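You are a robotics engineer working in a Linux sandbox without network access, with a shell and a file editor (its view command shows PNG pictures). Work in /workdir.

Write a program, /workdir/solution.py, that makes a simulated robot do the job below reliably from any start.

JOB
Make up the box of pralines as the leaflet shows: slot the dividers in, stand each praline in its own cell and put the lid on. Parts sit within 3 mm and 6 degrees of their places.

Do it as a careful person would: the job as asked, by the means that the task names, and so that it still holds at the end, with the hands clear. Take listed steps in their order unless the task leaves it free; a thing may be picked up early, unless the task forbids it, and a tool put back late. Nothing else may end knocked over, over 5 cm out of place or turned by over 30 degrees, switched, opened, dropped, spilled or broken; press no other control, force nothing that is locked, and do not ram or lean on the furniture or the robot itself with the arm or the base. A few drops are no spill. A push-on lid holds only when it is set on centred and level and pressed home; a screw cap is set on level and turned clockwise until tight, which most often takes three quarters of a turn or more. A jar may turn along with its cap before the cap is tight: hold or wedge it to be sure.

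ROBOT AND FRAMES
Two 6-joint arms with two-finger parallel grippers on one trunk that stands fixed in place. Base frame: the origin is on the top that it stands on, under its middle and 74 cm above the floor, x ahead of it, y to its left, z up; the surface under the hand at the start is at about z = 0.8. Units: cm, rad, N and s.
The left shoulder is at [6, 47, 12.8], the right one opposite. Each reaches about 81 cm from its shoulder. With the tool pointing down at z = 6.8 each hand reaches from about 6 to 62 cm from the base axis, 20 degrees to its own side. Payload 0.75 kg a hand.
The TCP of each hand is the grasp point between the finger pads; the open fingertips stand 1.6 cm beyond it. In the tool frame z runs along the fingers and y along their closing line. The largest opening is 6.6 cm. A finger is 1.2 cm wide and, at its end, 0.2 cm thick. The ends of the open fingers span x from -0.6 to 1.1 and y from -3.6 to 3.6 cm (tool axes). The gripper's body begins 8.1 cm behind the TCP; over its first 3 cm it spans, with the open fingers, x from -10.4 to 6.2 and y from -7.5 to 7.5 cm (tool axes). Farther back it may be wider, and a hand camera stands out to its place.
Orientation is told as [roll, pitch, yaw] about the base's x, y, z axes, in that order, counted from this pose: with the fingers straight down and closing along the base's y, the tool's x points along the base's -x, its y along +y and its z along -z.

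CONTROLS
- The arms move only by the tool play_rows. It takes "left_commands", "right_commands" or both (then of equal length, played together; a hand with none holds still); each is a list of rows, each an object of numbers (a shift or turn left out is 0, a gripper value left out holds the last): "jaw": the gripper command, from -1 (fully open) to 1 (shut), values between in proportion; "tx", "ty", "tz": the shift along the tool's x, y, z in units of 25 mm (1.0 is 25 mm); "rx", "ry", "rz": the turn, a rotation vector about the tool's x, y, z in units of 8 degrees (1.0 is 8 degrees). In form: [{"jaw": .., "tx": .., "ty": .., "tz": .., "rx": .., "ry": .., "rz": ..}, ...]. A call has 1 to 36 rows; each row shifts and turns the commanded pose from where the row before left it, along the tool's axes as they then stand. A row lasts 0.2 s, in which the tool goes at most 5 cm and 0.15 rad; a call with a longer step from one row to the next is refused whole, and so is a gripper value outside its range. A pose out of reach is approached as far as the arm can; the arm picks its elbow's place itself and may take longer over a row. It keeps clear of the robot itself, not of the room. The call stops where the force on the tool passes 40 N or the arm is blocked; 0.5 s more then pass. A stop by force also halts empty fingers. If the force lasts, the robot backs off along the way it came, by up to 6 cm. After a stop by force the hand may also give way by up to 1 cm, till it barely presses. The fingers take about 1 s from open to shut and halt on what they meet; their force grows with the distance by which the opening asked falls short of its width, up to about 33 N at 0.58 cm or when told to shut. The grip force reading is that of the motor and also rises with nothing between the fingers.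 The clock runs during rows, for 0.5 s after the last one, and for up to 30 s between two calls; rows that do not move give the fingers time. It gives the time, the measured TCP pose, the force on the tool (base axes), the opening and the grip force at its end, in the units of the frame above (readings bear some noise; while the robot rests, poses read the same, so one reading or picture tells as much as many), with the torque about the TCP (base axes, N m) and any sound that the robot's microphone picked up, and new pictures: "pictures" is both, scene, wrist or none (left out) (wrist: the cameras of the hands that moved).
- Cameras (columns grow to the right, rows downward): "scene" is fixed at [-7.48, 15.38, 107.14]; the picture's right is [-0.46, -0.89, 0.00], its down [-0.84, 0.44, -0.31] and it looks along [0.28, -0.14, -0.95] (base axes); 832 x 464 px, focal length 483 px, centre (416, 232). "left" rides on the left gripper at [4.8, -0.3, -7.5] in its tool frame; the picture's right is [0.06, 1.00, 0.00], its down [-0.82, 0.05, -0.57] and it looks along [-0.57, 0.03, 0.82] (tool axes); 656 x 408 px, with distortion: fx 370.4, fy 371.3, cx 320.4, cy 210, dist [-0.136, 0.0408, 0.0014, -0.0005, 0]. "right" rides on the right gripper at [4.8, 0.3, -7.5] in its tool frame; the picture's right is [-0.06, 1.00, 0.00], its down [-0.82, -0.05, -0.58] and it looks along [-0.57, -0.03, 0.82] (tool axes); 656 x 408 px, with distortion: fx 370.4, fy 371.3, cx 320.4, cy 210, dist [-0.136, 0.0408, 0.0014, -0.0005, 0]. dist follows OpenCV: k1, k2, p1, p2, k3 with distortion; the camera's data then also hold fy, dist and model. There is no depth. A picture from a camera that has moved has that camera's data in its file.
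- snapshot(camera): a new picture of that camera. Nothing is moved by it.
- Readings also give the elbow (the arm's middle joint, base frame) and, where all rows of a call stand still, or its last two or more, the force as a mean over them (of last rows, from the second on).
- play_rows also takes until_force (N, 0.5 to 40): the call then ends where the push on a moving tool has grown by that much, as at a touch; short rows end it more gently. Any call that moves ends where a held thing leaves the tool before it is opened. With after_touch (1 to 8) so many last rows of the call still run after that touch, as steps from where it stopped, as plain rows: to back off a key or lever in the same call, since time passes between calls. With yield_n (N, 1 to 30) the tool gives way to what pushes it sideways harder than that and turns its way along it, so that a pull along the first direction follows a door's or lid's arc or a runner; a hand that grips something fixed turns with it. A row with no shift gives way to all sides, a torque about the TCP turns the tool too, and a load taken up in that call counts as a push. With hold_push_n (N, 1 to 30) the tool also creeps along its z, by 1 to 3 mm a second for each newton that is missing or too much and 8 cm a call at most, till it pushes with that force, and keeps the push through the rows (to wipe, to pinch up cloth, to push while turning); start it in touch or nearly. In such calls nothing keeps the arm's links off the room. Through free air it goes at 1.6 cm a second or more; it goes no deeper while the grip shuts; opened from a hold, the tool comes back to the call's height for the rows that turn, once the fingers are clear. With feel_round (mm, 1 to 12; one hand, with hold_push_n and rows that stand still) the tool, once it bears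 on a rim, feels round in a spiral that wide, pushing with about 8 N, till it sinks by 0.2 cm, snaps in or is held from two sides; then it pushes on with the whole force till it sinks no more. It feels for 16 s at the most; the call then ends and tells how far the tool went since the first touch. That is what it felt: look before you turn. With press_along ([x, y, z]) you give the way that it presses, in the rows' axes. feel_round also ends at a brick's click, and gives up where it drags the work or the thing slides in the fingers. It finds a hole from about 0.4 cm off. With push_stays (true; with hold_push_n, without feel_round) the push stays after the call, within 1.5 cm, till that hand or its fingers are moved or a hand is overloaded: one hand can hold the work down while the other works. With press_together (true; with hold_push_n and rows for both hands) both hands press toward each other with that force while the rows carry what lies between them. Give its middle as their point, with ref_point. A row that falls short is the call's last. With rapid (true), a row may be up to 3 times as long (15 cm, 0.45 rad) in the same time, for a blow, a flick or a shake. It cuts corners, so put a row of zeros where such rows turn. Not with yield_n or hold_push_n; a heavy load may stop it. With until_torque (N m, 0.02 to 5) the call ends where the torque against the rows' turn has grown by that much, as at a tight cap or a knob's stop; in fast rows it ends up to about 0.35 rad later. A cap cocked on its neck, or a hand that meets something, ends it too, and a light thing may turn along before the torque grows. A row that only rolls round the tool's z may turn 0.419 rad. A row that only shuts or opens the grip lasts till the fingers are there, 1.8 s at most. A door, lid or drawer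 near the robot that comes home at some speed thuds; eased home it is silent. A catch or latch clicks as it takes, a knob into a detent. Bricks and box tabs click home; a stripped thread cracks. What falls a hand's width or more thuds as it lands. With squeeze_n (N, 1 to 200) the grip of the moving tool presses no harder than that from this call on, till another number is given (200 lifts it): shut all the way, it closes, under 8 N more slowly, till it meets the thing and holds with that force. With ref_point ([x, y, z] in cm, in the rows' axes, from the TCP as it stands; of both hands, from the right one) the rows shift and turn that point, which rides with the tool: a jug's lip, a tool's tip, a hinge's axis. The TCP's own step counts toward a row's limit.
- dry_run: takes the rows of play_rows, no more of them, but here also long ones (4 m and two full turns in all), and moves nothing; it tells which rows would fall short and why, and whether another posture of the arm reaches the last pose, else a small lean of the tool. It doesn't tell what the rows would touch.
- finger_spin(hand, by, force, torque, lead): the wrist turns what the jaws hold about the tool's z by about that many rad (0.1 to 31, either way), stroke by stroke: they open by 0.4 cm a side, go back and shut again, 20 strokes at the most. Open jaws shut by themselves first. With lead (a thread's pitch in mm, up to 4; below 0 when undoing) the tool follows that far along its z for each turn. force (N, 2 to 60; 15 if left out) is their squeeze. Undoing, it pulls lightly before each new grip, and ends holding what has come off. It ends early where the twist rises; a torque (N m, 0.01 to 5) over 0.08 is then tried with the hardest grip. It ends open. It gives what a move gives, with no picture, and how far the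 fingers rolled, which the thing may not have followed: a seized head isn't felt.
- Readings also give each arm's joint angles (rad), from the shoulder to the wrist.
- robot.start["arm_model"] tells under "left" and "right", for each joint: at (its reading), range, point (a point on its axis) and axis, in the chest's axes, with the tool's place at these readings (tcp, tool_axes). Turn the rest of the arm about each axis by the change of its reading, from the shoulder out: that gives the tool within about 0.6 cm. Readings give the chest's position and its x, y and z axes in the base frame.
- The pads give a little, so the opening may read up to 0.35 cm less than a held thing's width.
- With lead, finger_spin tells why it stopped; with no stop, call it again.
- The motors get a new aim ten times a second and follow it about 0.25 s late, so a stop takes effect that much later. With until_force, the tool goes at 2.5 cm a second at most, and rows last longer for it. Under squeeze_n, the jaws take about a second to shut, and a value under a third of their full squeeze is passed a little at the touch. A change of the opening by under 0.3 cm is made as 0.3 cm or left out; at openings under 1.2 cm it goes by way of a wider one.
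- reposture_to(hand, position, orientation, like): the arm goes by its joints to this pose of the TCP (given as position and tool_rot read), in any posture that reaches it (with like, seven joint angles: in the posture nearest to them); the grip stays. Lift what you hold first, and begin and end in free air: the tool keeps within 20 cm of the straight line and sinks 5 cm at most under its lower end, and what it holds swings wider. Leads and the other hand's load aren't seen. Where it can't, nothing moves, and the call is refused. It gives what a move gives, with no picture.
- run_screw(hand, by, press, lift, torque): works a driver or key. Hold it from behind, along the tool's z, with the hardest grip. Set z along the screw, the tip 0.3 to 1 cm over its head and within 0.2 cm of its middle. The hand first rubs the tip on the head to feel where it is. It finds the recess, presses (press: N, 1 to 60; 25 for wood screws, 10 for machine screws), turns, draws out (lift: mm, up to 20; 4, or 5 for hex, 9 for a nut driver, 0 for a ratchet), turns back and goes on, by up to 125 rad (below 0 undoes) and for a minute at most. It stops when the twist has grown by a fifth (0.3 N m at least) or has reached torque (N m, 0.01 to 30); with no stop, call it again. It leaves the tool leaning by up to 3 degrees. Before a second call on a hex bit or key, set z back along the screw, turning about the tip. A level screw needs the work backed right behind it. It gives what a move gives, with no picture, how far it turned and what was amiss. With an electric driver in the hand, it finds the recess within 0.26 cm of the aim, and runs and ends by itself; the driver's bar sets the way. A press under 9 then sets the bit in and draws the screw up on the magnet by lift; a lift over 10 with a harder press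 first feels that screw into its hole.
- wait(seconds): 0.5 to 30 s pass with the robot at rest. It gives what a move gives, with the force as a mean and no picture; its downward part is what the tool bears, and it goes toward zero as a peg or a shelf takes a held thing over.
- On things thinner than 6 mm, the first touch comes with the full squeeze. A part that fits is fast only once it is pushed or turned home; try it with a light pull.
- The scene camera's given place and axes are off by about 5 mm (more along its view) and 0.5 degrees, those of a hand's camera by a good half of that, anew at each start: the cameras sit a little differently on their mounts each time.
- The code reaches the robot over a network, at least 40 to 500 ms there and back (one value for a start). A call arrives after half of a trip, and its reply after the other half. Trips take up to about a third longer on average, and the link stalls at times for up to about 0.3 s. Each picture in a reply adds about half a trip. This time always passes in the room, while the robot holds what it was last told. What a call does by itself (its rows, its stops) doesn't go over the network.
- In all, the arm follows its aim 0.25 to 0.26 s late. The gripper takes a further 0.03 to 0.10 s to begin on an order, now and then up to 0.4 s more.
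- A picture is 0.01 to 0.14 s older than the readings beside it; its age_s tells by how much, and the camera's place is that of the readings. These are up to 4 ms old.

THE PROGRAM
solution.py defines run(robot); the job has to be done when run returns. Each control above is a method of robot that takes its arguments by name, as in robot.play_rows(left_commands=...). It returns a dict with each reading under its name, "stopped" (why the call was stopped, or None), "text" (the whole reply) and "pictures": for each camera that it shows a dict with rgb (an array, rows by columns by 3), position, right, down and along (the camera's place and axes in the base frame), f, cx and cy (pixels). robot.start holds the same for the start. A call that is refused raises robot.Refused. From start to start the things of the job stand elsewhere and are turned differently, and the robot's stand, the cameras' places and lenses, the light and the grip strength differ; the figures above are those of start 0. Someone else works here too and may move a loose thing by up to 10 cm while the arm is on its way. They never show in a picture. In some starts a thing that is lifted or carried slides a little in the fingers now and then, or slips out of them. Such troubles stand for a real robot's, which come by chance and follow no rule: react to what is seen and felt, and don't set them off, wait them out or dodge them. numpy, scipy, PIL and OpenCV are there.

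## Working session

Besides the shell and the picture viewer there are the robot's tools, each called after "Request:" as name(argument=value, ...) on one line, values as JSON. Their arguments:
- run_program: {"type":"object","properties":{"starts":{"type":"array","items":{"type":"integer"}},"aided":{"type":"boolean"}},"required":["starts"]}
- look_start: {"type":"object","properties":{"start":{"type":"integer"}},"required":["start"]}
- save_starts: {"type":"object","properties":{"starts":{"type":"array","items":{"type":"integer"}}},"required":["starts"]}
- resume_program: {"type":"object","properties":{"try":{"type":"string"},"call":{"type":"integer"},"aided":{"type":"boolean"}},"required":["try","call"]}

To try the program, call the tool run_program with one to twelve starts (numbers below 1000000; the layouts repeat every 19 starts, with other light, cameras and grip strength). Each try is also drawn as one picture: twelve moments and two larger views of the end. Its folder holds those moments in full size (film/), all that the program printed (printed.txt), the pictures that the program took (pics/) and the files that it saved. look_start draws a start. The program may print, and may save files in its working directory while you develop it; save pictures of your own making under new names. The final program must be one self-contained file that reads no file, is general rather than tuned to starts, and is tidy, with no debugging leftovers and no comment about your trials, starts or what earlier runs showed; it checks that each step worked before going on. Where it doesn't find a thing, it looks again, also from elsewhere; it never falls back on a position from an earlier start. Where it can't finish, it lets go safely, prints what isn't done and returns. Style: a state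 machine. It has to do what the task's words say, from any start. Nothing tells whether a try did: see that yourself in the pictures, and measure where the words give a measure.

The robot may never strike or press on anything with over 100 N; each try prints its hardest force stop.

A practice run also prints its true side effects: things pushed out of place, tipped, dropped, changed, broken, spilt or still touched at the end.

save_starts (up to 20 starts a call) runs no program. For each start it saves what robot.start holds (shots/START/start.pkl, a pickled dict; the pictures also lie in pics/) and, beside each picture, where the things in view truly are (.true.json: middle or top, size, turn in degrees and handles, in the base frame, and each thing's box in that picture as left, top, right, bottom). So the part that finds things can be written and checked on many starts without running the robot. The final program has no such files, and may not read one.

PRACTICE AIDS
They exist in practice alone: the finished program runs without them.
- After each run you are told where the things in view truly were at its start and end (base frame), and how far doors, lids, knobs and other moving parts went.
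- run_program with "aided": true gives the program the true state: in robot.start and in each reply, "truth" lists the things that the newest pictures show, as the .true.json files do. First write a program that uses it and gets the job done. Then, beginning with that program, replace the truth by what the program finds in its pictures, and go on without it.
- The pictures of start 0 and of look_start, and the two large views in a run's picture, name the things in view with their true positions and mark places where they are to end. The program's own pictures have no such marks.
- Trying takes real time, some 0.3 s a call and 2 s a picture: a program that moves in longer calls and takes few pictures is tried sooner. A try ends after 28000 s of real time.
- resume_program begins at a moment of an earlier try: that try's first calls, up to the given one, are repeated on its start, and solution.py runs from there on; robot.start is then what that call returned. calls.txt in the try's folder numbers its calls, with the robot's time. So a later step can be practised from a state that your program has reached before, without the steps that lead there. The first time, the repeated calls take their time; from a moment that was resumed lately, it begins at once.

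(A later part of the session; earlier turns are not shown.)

```bash
cd /workdir && wc -l src/*.py && cat src/90_job.py
```

```text
   101 src/10_geometry.py
    50 src/15_debug.py
   199 src/20_picture.py
   215 src/30_shapes.py
   249 src/35_pralines.py
   250 src/40_arm.py
    45 src/50_calibration.py
   159 src/60_room.py
   148 src/70_planning.py
   568 src/90_job.py
  1984 total
# ---------------------------------------------------------------- the job

PATIENCE = 24  # so many setbacks without progress end the job
SURE = 1000  # the merit of a thing whose place is known
SURVEY = {"left": [(14, 14, 0.3), (36, 4, 0.5), (46, 20, 0.3), (44, 38, 0), (22, 30, 0.3)],
          "right": [(14, -10, -0.3), (36, -6, -0.5), (46, -20, -0.3), (44, -42, 0), (28, -44, 0), (22, -26, -0.3)]}


class Job:
    def __init__(self, robot):
        self.robot = robot
        self.left, self.right = self.arms = [Arm(robot, "left"), Arm(robot, "right")]
        self.calibration = Calibration(self.arms)
        self.slotted, self.filled, self.unchecked, self.askew, self.things = [], [], [], [], []
        self.box_checked, self.lid_fell, self.lid_on = True, False, False
        self.surveys = self.setbacks = self.centrings = 0
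        self.room = self.pictures = self.thing = self.plan = self.grip = self.lid_home = self.at_work = None

    def progress(self):
        return len(self.slotted) + len(self.filled) - len(self.unchecked)

    # ---- looking

    def park(self, arm):
        arm.travel(tool_at((33, 42 * arm.side, 26), 0, 0.1), 18)

    def employ(self, arm):
        """Have the other hand out of the way."""
        self.at_work, other = arm, self.right if arm is self.left else self.left
        if distance(other.pose[:3, 3], (33, 42 * other.side)) > 3 or other.pose[2, 3] < 20:
            self.park(other)

    def overview(self):
        """Pictures from the scene camera and from both hands, wherever they are."""
        scene = Picture(self.robot.snapshot(camera="scene")["pictures"]["scene"])
        record(scene)  #D
        return [scene] + [arm.look() for arm in self.arms]

    def sight(self, arm, name, shape, view, span=1.0):
        """Look at a fixed thing from a viewpoint and, if it is there, calibrate by it."""
        arm.travel(arm.viewpoint(self.calibration.pose_of(name)[:3, 3] + 2 * UP, *view), 8)
        picture = arm.look()
        pose = invert(picture.pose) @ self.calibration.pose_of(name)
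        fit = shape.search(picture, pose, span)
        note(name, arm.name, picture.index, fit.share, fit.agreeing, mm(difference(picture.pose @ fit.pose, self.calibration.pose_of(name))))  #D
        if fit.share > max(0.62, 0.75 - 0.04 * self.setbacks) and fit.agreeing > 60:
            self.calibration.add(name, picture, fit)
            return True
        return False

    def locate(self, picture, name, shape):
        """The pose of a fixed thing as a hand sees it from where it is now."""
        expected = self.calibration.pose_of(name)
        fit = shape.fit(picture, invert(picture.pose) @ expected, (0.15, 0.006), (6, 4, 3, 2))
        note("  locate", name, picture.index, fit.share, fit.agreeing, mm(difference(picture.arm.pose, picture.pose @ fit.pose @ invert(expected) @ picture.arm.pose))[:3])  #D
        return picture.pose @ fit.pose if fit.agreeing > 25 else expected

    # ---- states

    def set_up_cameras(self):
        for arm in self.arms:
            self.park(arm)
            wide = arm.look()
            arm.open_to(1.4)
            arm.mount = fit_mount([wide, arm.look()], arm.mount)
            arm.open_to(WIDEST)
        return self.find_box

    def find_box(self):
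        self.pictures = self.overview()
        patches = sorted((patch for p in self.pictures for patch in blue_patches(p)), key=lambda patch: -patch[3])
        for patch in patches[:4]:
            self.calibration.places["box"] = np.array(patch[:3])
            if self.sight(self.right, "box", BoxShape(), (32, 0, -0.1), 3.5):
                return self.calibrate
        raise Setback("the box was not found")

    def calibrate(self):
        for arm in (self.right, self.left):
            seen = arm is self.right or self.sight(arm, "box", BoxShape(), (32, 0, -0.1), 3.5)
            for view in ((27, -0.6, 0), (25, 0.7, 0), (24, 0, 0.3)):
                seen += self.sight(arm, "box", BoxShape(), view, (3.5, 2, 1, 1)[seen])
            if seen < 3:
                raise Setback(f"the {arm.name} hand does not see the box well")
            if arm is self.right:
                self.park(arm)
        return self.survey

    def survey(self):
        """Look over the whole table with both hands, each time from somewhat different places."""
        STATE["tag"] = "survey"  #D
        self.pictures, swing, aside = [], 0.4 * np.sin(2.2 * self.surveys), 9 * np.sin(1.3 * self.surveys) ** 3
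        self.surveys += 1
        for arm in (self.left, self.right):
            self.employ(arm)
            for x, y, twist in SURVEY[arm.name]:
                arm.travel(arm.viewpoint(np.array([x, y + aside * arm.side, 0.0]), 35, twist + swing, -0.25), 18)
                self.pictures.append(arm.look())
        self.park(self.right)
        self.room = self.left.room = self.right.room = Room(self.pictures, self.calibration.pose_of("box"))
        self.things = self.room.spot(self.pictures)
        self.room.bow = next((thing.place for thing in self.things if thing.kind is LID), None)
        note("things", [(t.kind.name[:2], round(float(t.merit)), t.place[:2].round()) for t in self.things])  #D
        return self.find_rack if len(self.slotted) < len(DIVIDERS) else self.choose

    def find_rack(self):
        box, shape = self.calibration.places["box"], RackShape(DIVIDERS)
        patches = [patch for p in self.pictures for patch in wooden_patches(p) if distance(patch, box) > 15]
        for patch in sorted(patches, key=lambda patch: distance(patch, box))[:4]:
            self.calibration.places["rack"] = np.r_[patch[:2], box[2]]
            if self.sight(self.left, "rack", shape, (28, 0, -0.1), 3) and self.sight(self.left, "rack", shape, (22, -0.9, 0)):
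                return self.post_watch
        raise Setback("the rack was not found", self.survey)

    def divider_grip(self, divider):
        """The tool's pose in the divider's frame: as upright as the arm's reach allows."""
        slot = shift(z=4) @ self.calibration.pose_of("box") @ divider.in_box
        pinch = shift(0, -1.0 if divider.long else 0, DIVIDER_HEIGHT - 0.95)
        grips = [pinch @ tool_at((0, 0, 0), -np.pi / 2, lean) @ shift(-0.22, 0, -1.55) for lean in np.radians([0, 8, 16, 24, 30])]
        return next((grip for grip in grips if self.left.chain.reaches(slot @ grip, 2.5)), grips[-1])

    def post_watch(self):
        """Set the right hand where it sees the face of the next dividers and is out of the left one's way."""
        box, long = self.calibration.pose_of("box"), DIVIDERS[len(self.slotted)].long
        work = [shift(z=rise) @ box @ d.in_box @ self.divider_grip(d) for d in DIVIDERS if d.long == long for rise in (0, d.show_height + 1)]
        twist = self.calibration.places["box"][2] + (0.7 if long else 1.5) - bearing(box[:3, 3] - self.right.chain.shoulder)
        views = [self.right.viewpoint(box[:3, 3] + 2.5 * UP, gap, twist, 0.25) for gap in range(28, 46)]
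        view = next((view for view in views if min(gap_between_hands(view, pose) for pose in work) > 5), views[-1])
        note("watch gap", 28 + [v is view for v in views].index(True))  #D
        self.right.travel(view, 14)
        return self.take_divider

    def take_divider(self):
        divider, arm = DIVIDERS[len(self.slotted)], self.left
        STATE["tag"] = f"div{len(self.slotted)}"  #D
        grip = self.divider_grip(divider)
        arm.open_to(1.8)
        arm.travel(shift(z=1.6) @ self.calibration.pose_of("rack") @ divider.in_rack @ grip, 8)
        slot = self.locate(arm.look(), "rack", RackShape(DIVIDERS[len(self.slotted):])) @ divider.in_rack
        arm.approach(slot @ grip, 0.12, 3, UP)
        arm.squeeze(HARDEST)
        note("  grip", arm.opening, arm.grip_force)  #D
        self.grip = to_pose(to_vector(invert(slot) @ arm.pose @ invert(grip)) * [0, 1, 1, 1, 0, 0]) @ grip
        arm.move(shift(z=3) @ arm.pose, speed=1)
        return self.slot_divider

    def watch_divider(self, divider, box, expected, spans=()):
        """Fit the divider as the right hand sees it, near an expected pose in the box."""
        picture, tool = self.right.look(), invert(box) @ self.left.pose
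        seen = invert(picture.pose) @ self.locate(picture, "box", BoxShape(self.slotted))
        fit = fit_divider(picture, seen, self.slotted, divider, expected, tool, spans)
        LOG[-1]["extra"] = dict(box=seen, div=fit.pose, k=len(self.slotted), tool=tool)  #D
        note("  watch", fit.share, fit.agreeing, "slip", mm(to_vector(self.grip @ invert(tool) @ fit.pose))[1:4], "at", mm(to_vector(invert(divider.in_box) @ fit.pose)))  #D
        return fit

    def slot_divider(self):
        """Lead the lower end of the tilted divider into its slot and against the wall, then level the divider down."""
        divider, arm = DIVIDERS[len(self.slotted)], self.left
        box, tilt = self.calibration.pose_of("box"), 0.5 / divider.half_length
        aside = min(0.07 + 0.01 * self.setbacks, 0.13) * np.sin(2.4 * self.setbacks)

        def tool_for(along, height, pitch, slot=divider.in_box):
            return box @ slot @ shift(aside, along, height) @ turn(x=pitch) @ self.grip

        def miss(goal):
            return difference(arm.pose, goal)[:3] @ (box @ divider.in_box)[:3, :3]

        arm.travel(tool_for(0.3, divider.show_height, tilt, (divider if divider.long else DIVIDERS[2]).in_box), min(9, arm.pose[2, 3] + 1))
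        box = self.locate(arm.look(), "box", BoxShape(self.slotted))
        tool = invert(box) @ arm.pose
        held = self.watch_divider(divider, box, tool @ invert(self.grip), (0.6, 1.5))
        if held.share < 0.45 or held.agreeing < 25:
            raise Setback("the divider does not show in the fingers", self.take_divider if arm.opening < 0.04 else None)
        slip = to_vector(invert(held.pose) @ tool @ invert(self.grip)) * [0, 1, 1, 1, 0, 0]
        self.grip = to_pose(slip * np.where(np.abs(slip) < [1, 0.15, 0.15, 0.008, 1, 1], 0.5, 1)) @ self.grip
        if not divider.long:
            arm.move(tool_for(0.3, 3.5, tilt))
            box = self.locate(arm.look(), "box", BoxShape(self.slotted))
        above, inside = tool_for(0.2, 2.75, tilt), tool_for(-0.2, 1.45, tilt)
        arm.approach(above, origin=unit(difference(above, inside)[:3]))
        arm.move(inside, speed=0.2, trust=0)
        note("  P2", 10 * miss(inside), arm.reply["left_wrist_force"])  #D
        aside -= 0.8 * miss(inside)[0]
        arm.move(tool_for(-0.22, 0.95, 0.8 * tilt), tool_for(-0.03, 0.45, 0), speed=0.2, trust=0)
        note("  P3", 10 * (miss(tool_for(-0.03, 0.45, 0)) + [aside, 0, 0]), arm.reply["left_wrist_force"])  #D
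        if miss(tool_for(0, 0.45, 0))[2] < 0.35:
            arm.move(tool_for(0.03, -0.45, 0), speed=0.25, trust=0)
            arm.bear_down(14 if miss(tool_for(0, 0, 0))[2] > 0.1 else 9)
        note("  P4", mm(to_vector(invert(box @ divider.in_box) @ arm.pose @ invert(self.grip))), arm.reply["left_wrist_force"])  #D
        if miss(tool_for(0, 0, 0))[2] < 0.5 and self.gap_under(divider, box) < 0.8:
            arm.open_to(1.3)
            if self.gap_under(divider, box) < 0.24:
                return self.leave_divider
            arm.squeeze(HARDEST)
        arm.move(tool_for(0, 3.3, 0), speed=0.6, trust=0)
        raise Setback("the divider did not go into its slots")

    def gap_under(self, divider, box):
        """How far the higher end of a divider in its slots is seen to be over the floor of the box."""
        fit = self.watch_divider(divider, box, divider.in_box)
        offset = to_vector(invert(divider.in_box) @ fit.pose)
        return offset[2] + abs(offset[3]) * divider.half_length if fit.share > 0.4 else np.inf

    def leave_divider(self):
        divider = DIVIDERS[len(self.slotted)]
        self.left.move(shift(z=4) @ self.left.pose, speed=1)
        self.slotted.append(divider)
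        if len(self.slotted) == len(DIVIDERS):
            return self.choose
        return self.take_divider if DIVIDERS[len(self.slotted)].long == divider.long else self.post_watch

    # ---- pralines and lid

    def seat(self, cell):
        """The pose of what belongs in a cell, or of the lid."""
        if cell == ON_TOP:
            return self.room.box @ shift(z=LID.seat_height) @ turn(z=np.pi / 2)
        return self.room.box @ shift(*cell, PATTERN[cell].seat_height)

    def free_seats(self, kind):
        """Where a thing of a kind is wanted, by cell. A lid that has fallen is first laid flat where it came from."""
        if kind is LID:
            return {None: self.lid_home} if self.lid_fell else {ON_TOP: self.seat(ON_TOP)}
        return {cell: self.seat(cell) for cell in PATTERN if PATTERN[cell] is kind and cell not in self.filled}

    def seated(self):
        return [Thing(PATTERN[cell], self.seat(cell)) for cell in self.filled]

    def fill(self, cell):
        self.filled.append(cell)
        self.unchecked.append(cell)
        self.box_checked &= len(self.filled) < len(PATTERN)

    def see_box(self, picture, *held):
        """The box as it shows in a picture, with all that is in it and with things held over it."""
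        pralines = [apply(invert(self.room.box), thing.place) for thing in self.seated() + list(held)]
        return self.locate(picture, "box", BoxShape(self.slotted, pralines))

    def look_at(self, arm, place):
        """A picture of a place; at the box it is anchored to the box."""
        picture = arm.look()
        if self.room.at_box(place):
            picture.anchor(self.see_box(picture), self.room.box)
            LOG[-1]["anchor"] = picture.box, picture.correction  #D
        return picture

    def close_views(self, arm, place, back):
        """Three poses from which a hand sees a place, from as different sides as are handy."""
        outward = bearing(place - arm.chain.shoulder)
        views = [(tool_at(place, outward + twist, lean) @ shift(back - 5.5, 0, -back), 0.04 * twist ** 2 + 0.5 * lean ** 2)
                 for twist, lean in product(np.linspace(-1.6, 1.6, 9), (-0.2, 0, 0.2, 0.4, 0.55))]
        views = [(pose, cost) for pose, cost in views if arm.chain.reaches(pose) and self.room.is_clear(pose)]
        if not views:
            return [arm.viewpoint(place, 2 * back + 12, twist, 0.1) for twist in (0, -0.7, 0.7)]
        rays, costs = unit(np.array([place - (pose @ arm.mount)[:3, 3] for pose, _ in views])), np.array([cost for _, cost in views])
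        chosen = [costs.argmin()]
        while len(chosen) < 3:
            chosen.append((np.linalg.norm(rays[:, None] - rays[chosen], axis=2).min(1).clip(0, 0.45) - costs).argmax())
        return [views[k][0] for k in chosen]

    def study(self, place, back=7, arm=None):
        """Three pictures of a place from close by, with the hand last used unless the other is much nearer."""
< truncated lines 275-309 >
...d, place = self.thing.kind, self.thing.place
        STATE["tag"] = f"inspect {kind.name}"  #D
        self.things = [thing for thing in self.things if thing is not self.thing]
        rough = self.plan_move(self.arms)
        if rough is None:
            raise Setback(f"a {kind.name} is out of reach", self.choose)
        arm = rough.arm
        pictures = self.study(place, 12 if kind is LID else 7, arm)
        spotted = [thing for thing in self.room.spot(pictures, self.seated()) if thing.kind is kind or not self.room.at_box(thing.place)]
        near = [thing for thing in spotted if distance(thing.place, place) < 6]
        if not any(thing.kind is kind and distance(thing.place, place) < 0.8 for thing in near):
            near.append(Thing(kind, shift(*place)))
        near = self.confirm(pictures, near)
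        note("  expected", place)  #D
        self.thing = min((thing for thing in near if thing.kind is kind), key=lambda thing: distance(thing.place, place), default=None)
        if self.thing is None:
            self.thing = Thing(kind, shift(*place))
            arm.travel(arm.viewpoint(place, 32, 0, -0.25), 8.5)
            self.things = distinct([thing for thing in self.room.spot([arm.look()]) if distance(thing.place, place) > 2] + self.things)
            raise Setback(f"the {kind.name} is not where it was", self.choose)
        for cell, seat in self.free_seats(kind).items():
            if cell in PATTERN and stands_in(self.thing, seat):
                self.fill(cell)
                return self.choose
        self.things = distinct([self.thing] + near + self.things + [thing for thing in spotted if not self.room.at_box(thing.place)])
        plan = self.plan_move([arm]) or self.plan_move(self.arms)
        if plan is None:
            self.thing.merit = 0
            raise Setback(f"no way was found to move the {kind.name}", self.choose)
        self.plan = plan
        note("  plan", plan.arm.name, float(plan.cost), plan.cell, plan.goal[:3, 3], "open", float(plan.opening), np.degrees([tilt_of(plan.goal)]), [np.degrees(plan.arm.chain.to_polar(x @ plan.grip)[3:]) for x in (self.thing.pose, plan.goal)])  #D
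        return self.take

    def holds(self):
        arm = self.plan.arm
        return arm.taken_at is not None and 1.5 < arm.opening < 2 * self.thing.kind.body.radius + 0.6

    def take(self):
        arm, kind = self.plan.arm, self.thing.kind
        STATE["tag"] = f"take {kind.name}"  #D
        self.employ(arm)
        arm.open_to(self.plan.opening)
        arm.travel(shift(z=3) @ self.thing.pose @ self.plan.grip, 7.5)
        picture = self.look_at(arm, self.thing.place)
        seen = refine_body([picture], kind, [self.thing.pose], (0.3, 0.3, 0.05, 0.002, 0.002, 0.002 if kind in ROUND else 0.05))
        note("  before", len(LOG) - 1, float(seen.merit), mm(difference(seen.pose, self.thing.pose)))  #D
        LOG[-1]["extra"] = dict(kind=kind.name, pose=seen.pose)  #D
        if seen.merit < 0.5 * kind.least_merit:
            raise Setback(f"the {kind.name} has moved", self.inspect)
        pose = invert(picture.correction) @ seen.pose
        if kind is LID and self.lid_home is None:
            self.lid_home = stood_up(pose)
        arm.approach(pose @ self.plan.grip, *((0.1, 3) if picture.box is None else (0.05, 5)))
        arm.squeeze(kind.squeeze)
        note("  grip", arm.opening, arm.grip_force, "tips", (picture.correction @ arm.pose @ TIPS)[2, 3])  #D
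        hard_squeeze(self, arm)  #D
        self.grip = invert(pose) @ arm.pose
        self.grip = self.grip @ shift(y=invert(self.grip)[1, 3])
        self.grip[:3, :3] = self.plan.grip[:3, :3]
        return self.lift

    def lift(self):
        arm, kind = self.plan.arm, self.thing.kind
        if self.holds():
            arm.move(shift(z=3) @ arm.taken_at, speed=1)
        if not self.holds():
            arm.open_to(self.plan.opening)
            arm.lift_off()
            raise Setback(f"the fingers do not hold the {kind.name}", self.inspect)
        self.things = [thing for thing in self.things if thing is not self.thing]
        self.box_checked &= kind is LID or not self.room.at_box(self.thing.place)
        return self.put_lid if kind is LID else self.put

    def hover(self, rise, height, load=()):
        """Carry the thing to some way over its goal; give a picture of it, and its pose if it has not slid."""
        arm, kind = self.plan.arm, self.thing.kind
        test_drop(self, arm, rise, height, load)  #D
        if self.holds():
            arm.travel(shift(z=rise) @ self.plan.goal @ self.grip, height, 2.2, load)
        if not self.holds():
            arm.open_to(WIDEST)
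            self.box_checked, self.lid_fell = False, kind is LID
            raise Setback(f"the {kind.name} slipped out of the fingers", self.survey)
        return arm.look(), arm.pose @ invert(self.grip)

    def turn_back(self):
        """Change the plan so that the thing is set down where it came from."""
        self.plan.goal, self.plan.cell = shift(z=0.25) @ self.thing.pose, None
        raise Setback(f"the {self.thing.kind.name} has turned in the fingers")

    def put(self):
        """Lower the praline to the table, or as deep into its cell as the fingers fit between the dividers."""
        arm, kind, cell, goal = self.plan.arm, self.thing.kind, self.plan.cell, self.plan.goal
        STATE["tag"] = f"put {kind.name}"  #D
        picture, expected = self.hover(3, 8)
        held = refine_body([picture], kind, [expected], (0.06, 0.06, 0.3, 0.002, 0.002, 0.002))
        note("  held", picture.index, float(held.merit), arm.opening, mm(difference(held.pose, expected)))  #D
        LOG[-1]["extra"] = dict(kind=kind.name, pose=held.pose)  #D
        if cell and kind is not CHERRY and tilt_of(search_body([picture], kind, [held.place]).pose) > 0.25:
            self.turn_back()
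        if held.merit > 0.35 * kind.least_merit:
            self.grip = invert(held.pose) @ arm.pose
        rise = max(0.1, self.room.least_rise(goal @ self.grip, arm.opening + 0.1))
        if cell:
            goal = self.see_box(picture, held) @ invert(self.room.box) @ goal
        arm.approach(shift(z=rise + 0.45) @ goal @ self.grip, 0.06 if cell else 0.15)
        arm.move(shift(z=rise) @ goal @ self.grip, speed=0.25, trust=0)
        note("  down", float(rise), mm(difference(arm.pose, shift(z=rise) @ goal @ self.grip))[:3], arm.reply[f"{arm.name}_wrist_force"])  #D
        peek(arm, "low")  #D
        return self.release

    def put_lid(self):
        """Lower the lid straight onto the box, or onto the table, and press it lightly."""
        arm, goal = self.plan.arm, self.plan.goal
        STATE["tag"] = "put lid"  #D
        picture, expected = self.hover(4.5, 11, apply(invert(self.grip), LID_OUTLINE))
        held = refine_body([picture], LID, [expected @ turn(z=yaw) for yaw, in lattice((0.3, 0.05))], (0.15, 0.15, 0.15, 0.03, 0.03, 0.06), 0)
        note("  held", picture.index, float(held.merit), arm.opening, mm(difference(held.pose, expected)))  #D
        LOG[-1]["extra"] = dict(kind=LID.name, pose=held.pose)  #D
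        slid = difference(held.pose, expected)
        if self.plan.cell and (held.merit < LID.least_merit or np.hypot(*slid[3:5]) > 0.09):
            self.turn_back()
        if held.merit > LID.least_merit:
            self.grip = invert(nudge(expected, slid * [1, 1, 1, 0, 0, 1])) @ arm.pose
        if self.plan.cell:
            goal = self.see_box(picture) @ invert(self.room.box) @ goal
        arm.approach(shift(z=2.5) @ goal @ self.grip, origin=1.4 * UP)
        arm.move(shift(z=-0.25) @ goal @ self.grip, speed=0.3, trust=0)
        note("  lid", mm(difference(arm.pose, goal @ self.grip)), arm.reply[f"{arm.name}_wrist_force"])  #D
        return self.release

    def release(self):
        arm, kind, cell = self.plan.arm, self.thing.kind, self.plan.cell
        arm.open_to(arm.opening + (0.34 if cell in PATTERN else 1.2))
        peek(arm, "open")  #D
        arm.lift_off()
        if cell == ON_TOP:
            return self.check_lid
        if cell:
            self.fill(cell)
        else:
            self.things.append(Thing(kind, stood_up(self.plan.goal), SURE))
            self.lid_fell = False
            self.setbacks += 1
        return self.choose

    def check_cell(self):
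        """See that a praline stands upright in the middle of its cell."""
        cell = self.unchecked[-1]
        kind, seat = PATTERN[cell], self.seat(cell)
        STATE["tag"] = f"check {kind.name}"  #D
        self.thing = search_body(self.study(seat[:3, 3]), kind, [seat[:3, 3]])
        LOG[-1]["extra"] = dict(kind=kind.name, pose=self.thing.pose, cell=cell)  #D
        note("  CELL", kind.name, cell, len(LOG) - 1, float(self.thing.merit), mm(offset_from(seat, self.thing)), np.array(STATE["rival"]))  #D
        if stands_in(self.thing, seat) and not is_centred(self.thing, seat) and self.centrings < 6:
            return self.centre
        self.unchecked.pop()
        self.centrings = 0
        if not stands_in(self.thing, seat):
            self.filled.remove(cell)
            self.box_checked = False
            raise Setback(f"a {kind.name} does not stand in its cell", self.choose)
        self.askew = [other for other in self.askew if other != cell] + [cell] * (not is_centred(self.thing, seat, 0.29))
        return self.choose

    def centre(self):
        """Push a praline into the middle of its cell by closing the fingers on its top."""
        kind, seat = self.thing.kind, self.seat(self.unchecked[-1])
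        STATE["tag"] = f"centre {kind.name}"  #D
        self.centrings += 1
        offset = offset_from(seat, self.thing)
        across = bearing(seat[:3, 0]) + bearing(offset) - (0 if kind in ROUND else wrap(bearing(offset), np.pi / 2))
        opening = kind.body.width(self.thing.pose, turn(z=across)[:3, 0]) + 2 * np.hypot(*offset[:2]) + 0.4
        planner = Planner(self.room, self.arms, Thing(kind, seat), [])
        plan = best_plan(plan for arm in self.arms for plan in planner.pinches(arm, across, opening))
        if plan is None:
            return self.check_cell
        self.plan, arm = plan, plan.arm
        rise = self.room.least_rise(seat @ plan.grip, opening)
        self.employ(arm)
        arm.open_to(opening)
        arm.travel(shift(z=3) @ seat @ plan.grip, 8)
        arm.approach(invert(self.look_at(arm, seat[:3, 3]).correction) @ shift(z=rise) @ seat @ plan.grip, 0.06)
        peek(arm, "around")  #D
        arm.squeeze(kind.squeeze)
        note("  centre", arm.name, float(rise), arm.opening, arm.grip_force)  #D
        peek(arm, "pinched")  #D
        arm.open_to(arm.opening + 0.5)
        arm.lift_off()
        return self.check_cell

    def check_box(self):
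        """See that all that was put into the box is still in its place, and that nothing else has got into it."""
        STATE["tag"] = "check box"  #D
        pictures = self.study(self.room.box[:3, 3] + RIM * UP, 12)
        spotted = [thing for thing in self.room.spot(pictures, self.seated()) if thing.kind is not LID and self.room.at_box(thing.place)]
        strays = [Thing(stray.kind, stray.pose, SURE) for stray in self.confirm(pictures, spotted)]
        strays += [Thing(self.thing.kind, self.seat(cell), SURE) for cell in PATTERN
                   if cell not in self.filled and not self.room.is_empty(cell, pictures)]
        self.things = distinct(strays + self.things)
        for cell in self.filled:
            seen = search_body(pictures, PATTERN[cell], [self.seat(cell)[:3, 3]])
            note("  AUDIT", PATTERN[cell].name, cell, pictures[0].index, float(seen.merit), mm(offset_from(self.seat(cell), seen)), np.array(STATE["rival"]))  #D
            if not (stands_in(seen, self.seat(cell)) and is_centred(seen, self.seat(cell), 0.24)):
                self.unchecked.append(cell)
        self.box_checked = True
        return self.choose

    def check_lid(self):
        """See that the lid is down on the box, square and in the middle."""
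        STATE["tag"] = "check lid"  #D
        seat = self.seat(ON_TOP)
        lid = search_body(self.study(seat[:3, 3], 12), LID, [seat[:3, 3]])
        note("  LID", len(LOG) - 3, float(lid.merit), mm(offset_from(seat, lid)), np.array(STATE["rival"]))  #D
        if stands_in(lid, seat) and is_centred(lid, seat, 0.24) and offset_from(seat, lid)[2] < 0.3:
            self.lid_on = True
            return None
        self.lid_fell = lid.merit < LID.least_merit or distance(lid.place, seat[:3, 3]) > 1
        self.box_checked = not self.lid_fell
        self.things = [lid]
        raise Setback("the lid does not sit on the box", self.choose)

    def finish(self):
        """Set down what is still held, clear the hands and tell what is not done."""
        for arm in self.arms:
            try:
                if arm.taken_at is not None:
                    arm.travel(shift(z=0.3) @ arm.taken_at, 11, 2.2)
                    arm.open_to(arm.opening + 0.6)
                    arm.lift_off()
                self.park(arm)
            except Setback as setback:
                print(setback)
        missing = {"dividers not slotted in": len(DIVIDERS) - len(self.slotted), "pralines not in their cells": len(PATTERN) - len(self.filled),
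                   "pralines not seen to be in the middle of their cells": len(set(self.unchecked + self.askew)), "lid not on": int(not self.lid_on)}
        print("Not done: " + "; ".join(f"{what}: {count}" for what, count in missing.items() if count) if any(missing.values()) else "The box is made up.")


def offset_from(seat, thing):
    """How a thing is shifted and turned from a seat, leaving out turns that make no difference to it."""
    offset = to_vector(invert(seat) @ stood_up(thing.pose))
    offset[5] = 0 if thing.kind in ROUND else wrap(offset[5], np.pi if thing.kind is LID else np.pi / 2)
    return offset


def stands_in(thing, seat):
    return (thing.merit > 0.7 * thing.kind.least_merit and tilt_of(thing.pose) < UPRIGHT
            and np.linalg.norm(thing.place - seat[:3, 3]) < 1.1)


def is_centred(thing, seat, tolerance=0.2):
    offset = offset_from(seat, thing)
    return np.hypot(*offset[:2]) < tolerance and abs(offset[5]) < 0.3 * tolerance


def run(robot):
    robot = Spy(robot)  #D
    job = Job(robot)
    state, progress = job.set_up_cameras, 0
    while state and job.setbacks < PATIENCE:
        try:
            note("STATE", state.__name__, robot.calls, robot.clock)  #D
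            if job.progress() >= STOP_AT or robot.calls > MAX_CALLS: break  #D
            state = state()
        except Setback as setback:
            print("Setback:", setback)
            state = setback.state or state
            job.setbacks += 1
        if job.progress() > progress:
            progress, job.setbacks = job.progress(), 0
    job.finish()
run = saving(run)  #D
```

```bash
cd /workdir && cat src/40_arm.py src/60_room.py
```

```text
# ---------------------------------------------------------------- arms

MOVING_JOINTS = [0, 1, 3, 4, 5, 6]
FRICTION = np.array([2.7, 11, 5, 3, 3, 2.5]) / 1000  # how far each joint trails its command
SAG = np.array([0, 15, 5, 0, 0, 0]) / 1000  # how far its load draws it off
WIDEST, HARDEST = 6.6, 200  # the largest opening and squeeze
ROW_UNITS = np.repeat([2.5, np.radians(8)], 3)


class Chain:
    """The kinematics of one arm."""

    def __init__(self, model, chest):
        self.home = np.array(model["at"])[MOVING_JOINTS]
        self.points = np.array(model["point"])[MOVING_JOINTS] + chest
        self.axes = unit(np.array(model["axis"])[MOVING_JOINTS])
        self.tool = shift(*(chest + model["tcp"]))
        self.tool[:3, :3] = Rotation.from_matrix(np.array(model["tool_axes"]).T).as_matrix()
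        self.shoulder = self.points[1]
        self.wrist = apply(invert(self.tool), self.points[4])
        self.upper_arm, self.forearm = np.linalg.norm(np.diff(self.points[[1, 2, 4]], axis=0), axis=1)

    def links(self, joints):
        """How each link has moved from where it was at the start."""
        links = [np.eye(4)]
        for point, axis, angle in zip(self.points, self.axes, joints - self.home):
            link = turn(*(axis * angle))
            link[:3, 3] = point - link[:3, :3] @ point
            links.append(links[-1] @ link)
        return np.array(links[1:])

    def pose(self, joints):
        return self.links(joints)[-1] @ self.tool

    def jacobian(self, joints):
        links = self.links(joints)
        axes = np.einsum("nij,nj->ni", links[:, :3, :3], self.axes)
        points = np.einsum("nij,nj->ni", links[:, :3, :3], self.points) + links[:, :3, 3]
        return np.r_[np.cross(axes, (links[-1] @ self.tool)[:3, 3] - points).T, axes.T]

    def solve(self, pose, joints):
        """The joint angles next to the given ones that put the tool at pose."""
        for _ in range(25):
            jacobian, error = self.jacobian(joints), difference(pose, self.pose(joints))
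            step = np.linalg.solve(jacobian.T @ jacobian + 1e-5 * np.eye(6), jacobian.T @ error)
            joints = joints + step * 0.4 / max(0.4, np.abs(step).max())
            if np.abs(step).max() < 1e-4:
                break
        return joints

    def slack(self, pose):
        """How far the arm is from being stretched out with the tool at pose."""
        return self.upper_arm + self.forearm - np.linalg.norm(apply(pose, self.wrist) - self.shoulder)

    def reaches(self, pose, spare=0.8):
        """Whether a pose is well within the joints' ranges and away from a straight wrist."""
        wrist = apply(pose, self.wrist) - self.shoulder
        length, outward = np.linalg.norm(wrist), unit(wrist * [1, 1, 0])
        if length > self.upper_arm + self.forearm - spare or wrist @ outward < 10:
            return False
        pitch = np.arcsin(wrist[2] / length) - np.arccos(
            (length ** 2 + self.forearm ** 2 - self.upper_arm ** 2) / (2 * length * self.forearm))
        forearm = np.cos(pitch) * outward + np.sin(pitch) * UP
        bend_axis = np.cross(forearm, pose[:3, 2])
        return (0.3 < np.arccos(forearm @ pose[:3, 2]) < 2.08 and bend_axis @ np.cross(UP, outward) > 0.15
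                and unit(bend_axis) @ pose[:3, 1] > -0.9)

    def to_polar(self, pose):
        """A pose as radius, bearing and height about the shoulder, with the tool's lean and twist."""
        place = pose[:3, 3] - self.shoulder * [1, 1, 0]
        facing = turn(z=-bearing(place)) @ pose
        axis = np.cross(-UP, facing[:3, 2])
        lean = unit(axis) * np.arccos(np.clip(-facing[2, 2], -1, 1))
        twist = bearing(-(turn(*-lean) @ facing)[:3, 0])
        return np.array([np.hypot(*place[:2]), bearing(place), place[2], lean[0], lean[1], twist])

    def from_polar(self, polar):
        radius, angle, height, lean_x, lean_y, twist = polar
        return (on_table(*self.shoulder[:2], angle) @ shift(radius, 0, height) @ turn(lean_x, lean_y)
                @ turn(z=twist) @ POINTING_DOWN)


class Arm:
    """One arm, moved by true poses: its joint errors and the lag from friction are made up for."""

    def __init__(self, robot, name):
        self.robot, self.name = robot, name
        self.side = 1 if name == "left" else -1
        self.chain = Chain(robot.start["arm_model"][name], np.array(robot.start["chest position"]))
        self.joint_errors = np.zeros(6)
        self.read(robot.start)
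        self.command = self.joints
        self.ways = np.zeros(6)
        self.mount = to_pose(MOUNTS[name])
        self.room = None
        self.taken_at = None  # where the fingers shut on what they hold

    def read(self, reply):
        self.reading = shift(*reply[f"{self.name}_position"])
        self.reading[:3, :3] = Rotation.from_euler("xyz", reply[f"{self.name}_tool_rot"]).as_matrix()
        self.reading = self.reading @ POINTING_DOWN
        self.joints = self.chain.solve(self.reading, np.array(reply[f"{self.name}_joint angles"])[MOVING_JOINTS])
        self.opening = reply[f"{self.name}_opening"]
        self.push = reply[f"{self.name}_wrist_force"][2]
        self.grip_force = reply[f"{self.name}_grip_force"]  #D
        self.reply = reply  #D

    @property
    def pose(self):
        return self.chain.pose(self.joints + self.joint_errors)

    def play(self, rows, **options):
        for first in range(0, len(rows), 36):
            try:
                reply = self.robot.play_rows(**{f"{self.name}_commands": rows[first:first + 36]}, **options)
            except self.robot.Refused as refusal:
                self.command = self.joints
                raise Setback(f"a move of the {self.name} arm was refused: {refusal}")
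            self.read(reply)
            if reply["stopped"]:
                self.command = self.joints
                if "left the tool" in reply["stopped"]:
                    self.taken_at = None
                raise Setback(f"the {self.name} arm was stopped: {reply['stopped']}")

    def joints_for(self, pose):
        """The readings at which the tool is truly at a pose."""
        return self.chain.solve(pose, self.joints + self.joint_errors) - self.joint_errors

    def command_for(self, joints, ways):
        """The command under which the joints, moving in the given ways, come to these angles."""
        load = np.hypot(*(apply(self.chain.pose(joints), self.chain.wrist) - self.chain.shoulder)[:2]) / 42
        return joints - SAG * [0, load, 1, 1, 1, 1] + ways * FRICTION * [1, load, 1, 1, 1, 1]

    def rows_to(self, command):
        """Take up a new command, and give the rows that lead to it from the last one."""
        step = to_vector(invert(self.chain.pose(self.command)) @ self.chain.pose(command)) / ROW_UNITS
        pieces = int(max(np.linalg.norm(step[:3]) / 1.9, np.linalg.norm(step[3:]))) + 1
        self.command = command
        return [dict(zip(("tx", "ty", "tz", "rx", "ry", "rz"), (step / pieces).tolist()))] * pieces

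    def follow(self, path, trust=0.7):
        """Go through joint angles, and put a share of what is missed at the end down to drift of the command."""
        rows, last, ways = [], self.joints, np.zeros(6)
        for joints in path:
            change = joints - last
            moving = np.abs(change) > np.where(change * self.ways < 0, 0.001 + 0.35 * FRICTION, 0.0015)
            self.ways = np.where(moving, np.sign(change), self.ways)
            ways, last = np.where(moving, self.ways, ways), np.where(moving, joints, last)
            rows += self.rows_to(np.where(ways != 0, self.command_for(joints, ways), self.command))
        self.play(rows + [{}])
        if trust:
            LAGS.append((self.name, self.joints.copy(), ways, self.joints - path[-1], len(rows), STATE["tag"]))  #D
            self.command = np.clip(self.command + trust * np.abs(ways) * (self.joints - path[-1]),
                                   self.command_for(self.joints, -1.5), self.command_for(self.joints, 1.5))

    def move(self, *goals, speed=2.5, **options):
        """Go along straight lines through poses, at speed cm a row, easing into the last."""
        path, pose, joints = [], self.pose, self.joints + self.joint_errors
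        for goal in goals:
            change = difference(goal, pose)
            count = int(np.ceil(max(np.linalg.norm(change[:3]) / speed, np.linalg.norm(change[3:]) / 0.1, 1)))
            shares = np.arange(1, count + 1) / count
            if goal is goals[-1]:
                shares = np.r_[shares[:-1], 1 - 0.4 / count, 1 - 0.12 / count, 1]
            for share in shares:
                joints = self.chain.solve(self.within_reach(nudge(pose, share * change)), joints)
                path.append(joints - self.joint_errors)
            pose = goal
        self.follow(path, **options)

    def travel(self, goal, height, speed=3.5, load=()):
        """Swing round the shoulder to a pose, no lower on the way than height.

        load are points of a wide thing in the tool's frame, which is kept level and clear.
        """
        start, end = (self.chain.to_polar(pose) for pose in (self.pose, goal))
        corners = [start.copy(), end.copy()]
        for corner in corners:
            corner[2] = max(corner[2], height)
        count = int(np.ceil(np.abs((corners[1] - corners[0]) / [3, 0.06, 3, 0.08, 0.08, 0.1]).max() * 3.5 / speed))
        poses = [self.chain.from_polar(polar) for polar in np.linspace(*corners, count + 1)]
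        for pose in poses if len(load) else ():
            pose[:3, :3] = (turn(z=bearing(pose[:3, 1]) - bearing(goal[:3, 1])) @ goal)[:3, :3]
        if self.room:
            poses = [self.room.make_way(pose, load) for pose in poses]
        self.move(*poses[int(start[2] >= height):len(poses) - int(end[2] >= height)], goal, speed=speed * 1.3)

    def approach(self, goal, tolerance=0.07, tries=5, origin=2.3 * UP):
        """Come to a pose from a little way off, again and again, until the tool is close enough to it.

        Every joint runs in over some way, so that it is known on which side its friction leaves it.
        """
        target = self.joints_for(goal)
        straight = self.joints_for(self.within_reach(shift(*origin) @ goal)) - target
        run_up = np.where(straight < 0, -1, 1) * np.maximum(np.abs(straight), 0.008)
        shares = (1, 1, 1, 0.7, 0.45, 0.2, 0) if np.linalg.norm(origin) < 1.5 else (1, 1, 0.7, 0.45, 0.25, 0.1, 0)
        for count in range(tries):
            way_back = [target + share * straight for share in (0.3, 0.6, 1)] if count else []
            self.follow(way_back + [target + share * run_up for share in shares], 1.4 / (2 + count))
            error = difference(goal, self.pose)
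            if np.abs(error * [1, 1, 0.4, 4, 4, 8]).max() < tolerance * (1 + 0.15 * count):
                break
        note("  approach", count + 1, error * np.repeat([10, 57.3], 3))  #D
        self.check_arrival(goal, 0.8)

    def bear_down(self, force):
        """Lower the command bit by bit until the tool pushes down with a force."""
        for _ in range(4):
            if self.push < force:
                self.play(self.rows_to(self.chain.solve(shift(z=-0.25) @ self.chain.pose(self.command), self.command)) + [{}])

    def check_arrival(self, goal, tolerance):
        if np.linalg.norm(difference(goal, self.pose)[:3]) > tolerance:
            self.command = self.joints
            raise Setback(f"the {self.name} hand did not get to its place")

    def viewpoint(self, target, gap, twist=0.0, lean=0.0):
        """A pose from which the camera looks at a place, twisted and leant from looking outward."""
        pose = tool_at((0, 0, 0), bearing(target - self.chain.shoulder) + twist, lean)
        camera = pose @ self.mount
        return self.within_reach(shift(*(target - camera[:3, 3] - gap * camera[:3, 2])) @ pose, 1.5)

    def within_reach(self, pose, spare=0.4):
        """The pose, drawn level towards the shoulder as far as needed."""
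        inward = unit((self.chain.shoulder - apply(pose, self.chain.wrist)) * [1, 1, 0])
        for _ in range(5):
            pose = shift(*(inward * max(0.0, spare - self.chain.slack(pose)))) @ pose
        return pose

    def open_to(self, width):
        self.taken_at = None
        self.play([{"jaw": float(np.clip(1 - 2 * width / WIDEST, -1, 1))}])

    def squeeze(self, force):
        self.play([{"jaw": 1.0}], squeeze_n=force)
        self.taken_at = self.pose

    def lift_off(self):
        """Draw the open fingers straight up and out."""
        self.move(shift(z=0.8) @ self.pose, shift(z=3.5) @ self.pose, speed=0.6, trust=0)

    def look(self):
        picture = Picture(self.robot.snapshot(camera=self.name)["pictures"][self.name], self)
        record(picture)  #D
        return picture


MOUNTS = {"left": np.array([4.625, -0.19, -7.629, -0.49, -0.462, 1.46]),
          "right": np.array([4.688, 0.236, -7.522, -0.469, -0.499, 1.574])}
# ---------------------------------------------------------------- keeping clear

HAND_BODY = np.array([*product(np.linspace(-10.4, 6.2, 6), np.linspace(-7.5, 7.5, 5), (-8.1, -11.1)),
                      *product((-5, 0, 5), (-5, 0, 5), (-15, -19, -23)),
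                      *product((-2.9, 1.8), (-6.5, 0, 6.5), (-5.5,)), (6.5, 0, -6.0)])
HAND = np.r_[HAND_BODY, [(0, y, z) for y in (-2, 2) for z in (-2.5, 1.5)]]
FINGER_END = np.array([(x, y, 1.55 - back) for back in (0, 0.15, 0.3, 0.5, 0.75, 1, 1.5, 2.2, 3)
                       for x in (-0.38 - 0.3 * back, 0.22, 0.8 + 0.19 * back) for y in (0, 0.2 + 0.44 * back)])
TIPS = shift(0.22, 0, 1.55)  # the middle of the fingertips in the tool's frame
LEAFLET_LEAN, LEAFLET_WIDTH = np.radians(33), 41
POSTS = np.array([(0, 0, 3.5), (6, 47, 6.5), (6, -47, 6.5)])  # x, y and radius of the trunk and of the arms' feet


def finger_points(opening):
    """Points that the ends of both fingers pass as they close on a praline, in the tool's frame."""
    return np.concatenate([(FINGER_END + [0, half, 0]) * [1, side, 1] for half in np.arange(opening / 2, 0.7, -0.17) for side in (1, -1)])


def gap_between_hands(one, other):
    return np.linalg.norm(apply(one, HAND)[:, None] - apply(other, HAND), axis=2).min()


def on_map(chart, places):
    return sample(chart, ((np.asarray(places)[..., :2] - MAP[0, 0, :2]) / MAP_STEP)[..., ::-1])


def distances_to(mask):
    return MAP_STEP * cv2.distanceTransform((~mask).astype(np.uint8), cv2.DIST_L2, 5)


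def distinct(things):
    """The things without those that lie where an earlier one does."""
    kept = []
    for thing in things:
        if all(distance(thing.place, other.place) > 2.2 for other in kept):
            kept.append(thing)
    return kept


def surest(things):
    return distinct(sorted(things, key=lambda thing: -thing.merit))


class Room:
    """The table as seen in a set of pictures: where it is bare, and where the slab, the leaflet and the wall are."""

    def __init__(self, pictures, box):
        self.box, self.bow = box, None
        views = [(picture.arm, *picture.from_above(0.7)) for picture in pictures]
        bare, known = np.zeros((2, *MAP.shape[:2]), bool)
        for arm, rgb, seen in views:
            usual = np.median(np.concatenate([np.log(own[mask] + 4) for owner, own, mask in views if owner is arm]) @ [1, -1, 0])
            logs = cv2.GaussianBlur(np.log(rgb + 4), (0, 0), 0.8)
            bare |= seen & (logs @ [1, -1, 0] < min(usual, -0.06) + 0.05) & (logs @ [0, 1, -1] < 0.5) & (logs @ [0, 1, -1] > 0)
            known |= seen
        bulky = cv2.morphologyEx((known & ~bare).astype(np.uint8), cv2.MORPH_OPEN, np.ones((17, 17), np.uint8)) > 0
        self.gaps = distances_to(bulky) - distances_to(~bulky)
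        self.elbow_room = distances_to(bulky | ~known)
        self.far_end = MAP[bare.sum(1) > 60, 0, 0].max()
        self.leaflet = self.find_leaflet()
        self.debug = bare, known, bulky  #D

    def find_leaflet(self):
        """The pose of the middle of the leaflet's foot: a strip of its width behind the box is covered, the rim of it is not."""
        probes = lattice((2, 1), (LEAFLET_WIDTH / 2 + 2, 1), (0, 1)) + [0.5, 0.5, 0]
        weights = np.where((probes[:, 0] > 0) & (np.abs(probes[:, 1]) < LEAFLET_WIDTH / 2), 1, -1)
        trials = np.array([self.box @ on_table(x + 24, y, yaw) for x, y, yaw in lattice((10, 0.7), (16, 1), (0.28, 0.04))])
        covered = on_map(self.gaps, probes @ trials[:, :3, :3].swapaxes(1, 2) + trials[:, None, :3, 3]) < 0
        return trials[(covered @ weights).argmax()]

    def is_open(self, place):
        """Whether a loose thing may stand at a place, rather than it being part of the leaflet or of the wall."""
        x, y, _ = apply(invert(self.leaflet), place)
        return (x < -0.5 or abs(y) > LEAFLET_WIDTH / 2 + 1) and place[0] < self.far_end

    def at_box(self, place):
        """Whether a place is over the box or its holder."""
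        return (np.abs(apply(invert(self.box), place))[:2] < (9.2, 11.2)).all()

    def is_free(self, points, margin):
        """Whether points keep off the leaflet, the wall and the robot's posts."""
        x, y, z = apply(invert(self.leaflet), points).T
        by_leaflet = (z * np.sin(LEAFLET_LEAN) - x * np.cos(LEAFLET_LEAN) < margin) & (np.abs(y) < LEAFLET_WIDTH / 2 + margin) & (z < 26)
        by_posts = np.linalg.norm(points[:, None, :2] - POSTS[:, :2], axis=2) < POSTS[:, 2] + margin
        return not (by_leaflet.any() or by_posts.any() or points[:, 0].max() > self.far_end - margin)

    def is_clear(self, tool, margin=1.3):
        """Whether a hand keeps clear of the table, of bulky things and of all that stands up from it."""
        body = apply(tool, HAND_BODY)
        too_low = body[:, 2] < margin + RIM * (on_map(self.gaps, body) < 2.5)
        return not too_low.any() and self.is_free(np.r_[body, apply(tool, [(0, -4, 1.6), (0, 4, 1.6)])], margin)

    def make_way(self, tool, load):
        """A pose on a hand's way, raised over the lid and drawn to the table's middle until the hand and its load are clear."""
        if self.bow is not None and distance(tool[:3, 3], self.bow) < 14:
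            tool = shift(z=max(0, 11 - tool[2, 3])) @ tool
        for _ in range(20):
            if self.is_clear(tool, 1.0) and (not len(load) or self.is_free(apply(tool, load), 3.0)):
                break
            tool = shift(0.6 * np.sign(self.box[0, 3] - tool[0, 3]), 0, 0.2) @ tool
        return tool

    def finger_room(self, tool, opening, others=()):
        """The least gap between the open hand and the table, the slab, the box and other pralines."""
        points = apply(tool, finger_points(opening))
        x, y, z = apply(invert(self.box), points).T
        to_walls = np.minimum(np.abs(wrap(x - PITCH / 2, PITCH)), np.abs(wrap(y, PITCH))) - 0.11
        gap = np.min([points[:, 2], np.maximum(on_map(self.gaps, points), points[:, 2] - SLAB),
                      np.max([to_walls, z - RIM, np.abs(x) - 6.6, np.abs(y) - 8.6], 0)])
        for part, radius in ((points, 1.6), (apply(tool, HAND_BODY), 3.0)) if others else ():
            gap = min(gap, np.linalg.norm(part[:, None] - [other.place for other in others], axis=2).min() - radius)
        return gap

    def least_rise(self, tool, opening):
        """How much a tool has to be raised for its fingers to fit."""
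        return next((rise for rise in np.arange(0, 2, 0.05) if self.finger_room(shift(z=rise) @ tool, opening) > 0.02), 2)

    def free_places(self, things):
        """Places on the bare table, and how far each is from the nearest thing."""
        places = MAP[::6, ::6].reshape(-1, 3)
        room = on_map(self.elbow_room, places)
        for thing in things:
            room = np.minimum(room, np.linalg.norm((places - thing.place)[:, :2], axis=1) - (11.5 if thing.kind is LID else 1.5))
        return places[room > 2.7], room[room > 2.7]

    def is_empty(self, cell, pictures):
        """Whether the blue floor of a cell shows in most places that its walls do not hide."""
        floor, blue = apply(self.box, lattice((1.5, 0.25), (1.5, 0.25), (0, 1)) + [*cell, FLOOR]), [True]
        for picture in pictures:
            pixels = picture.pixels(floor[shows_over_walls(picture, floor)])
            blue += list(sample(picture.rgb @ [-1, 0, 1], pixels[sample(picture.clear, pixels) > 0.5]) > 0)
        return np.mean(blue) > 0.5

    def guesses(self, thing):
        """The places along the ray on which a thing was seen at which it could rest."""
        floors = [0, SLAB, 2.3, 3.2] if self.at_box(thing.place) else [0, SLAB]
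        return [thing.on_ray(floor + thing.kind.seat_height - FLOOR) for floor in floors]

    def is_loose(self, blob, picture, seated):
        """Whether a blob may be a loose thing. Pralines at the box count only in pictures that are anchored to it."""
        if blob.kind is LID or not self.at_box(blob.place):
            return self.is_open(blob.place)
        return picture.box is not None and all(
            distance(blob.on_ray(RIM), thing.place) > 1.3 for thing in seated if thing.kind is blob.kind)

    def spot(self, pictures, seated=()):
        """The lid and the pralines, but for those seated in their cells, as they show in pictures; the surest first."""
        found = []
        for picture in pictures:
            for blob in spot_blobs(picture, PRALINES, 1.9) + spot_blobs(picture, [LID], LID_HEIGHT + 1.15):
                if self.is_loose(blob, picture, seated):
                    turns = attitudes(blob.kind)[{LID: slice(None), LAYERED: slice(0, 11, 3)}.get(blob.kind, slice(0, 1))]
                    starts = np.concatenate([shift(*place) @ turns for place in self.guesses(blob)])
                    reach = round(170 / np.linalg.norm(blob.place - picture.pose[:3, 3]))
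                    poses, scores = fit_body([picture], blob.kind.body, starts, (0.5, 0.5, 0.1, 0.1, 0.1, 0.1),
                                             [max(2, int(reach * share)) for share in (1, 1, 0.7, 0.45, 0.3)])
                    if scores.max() > 1.5:
                        found.append(Thing(blob.kind, stood_up(poses[scores.argmax()]), blob.merit * scores.max(), blob.ray))
        return surest(found)
```

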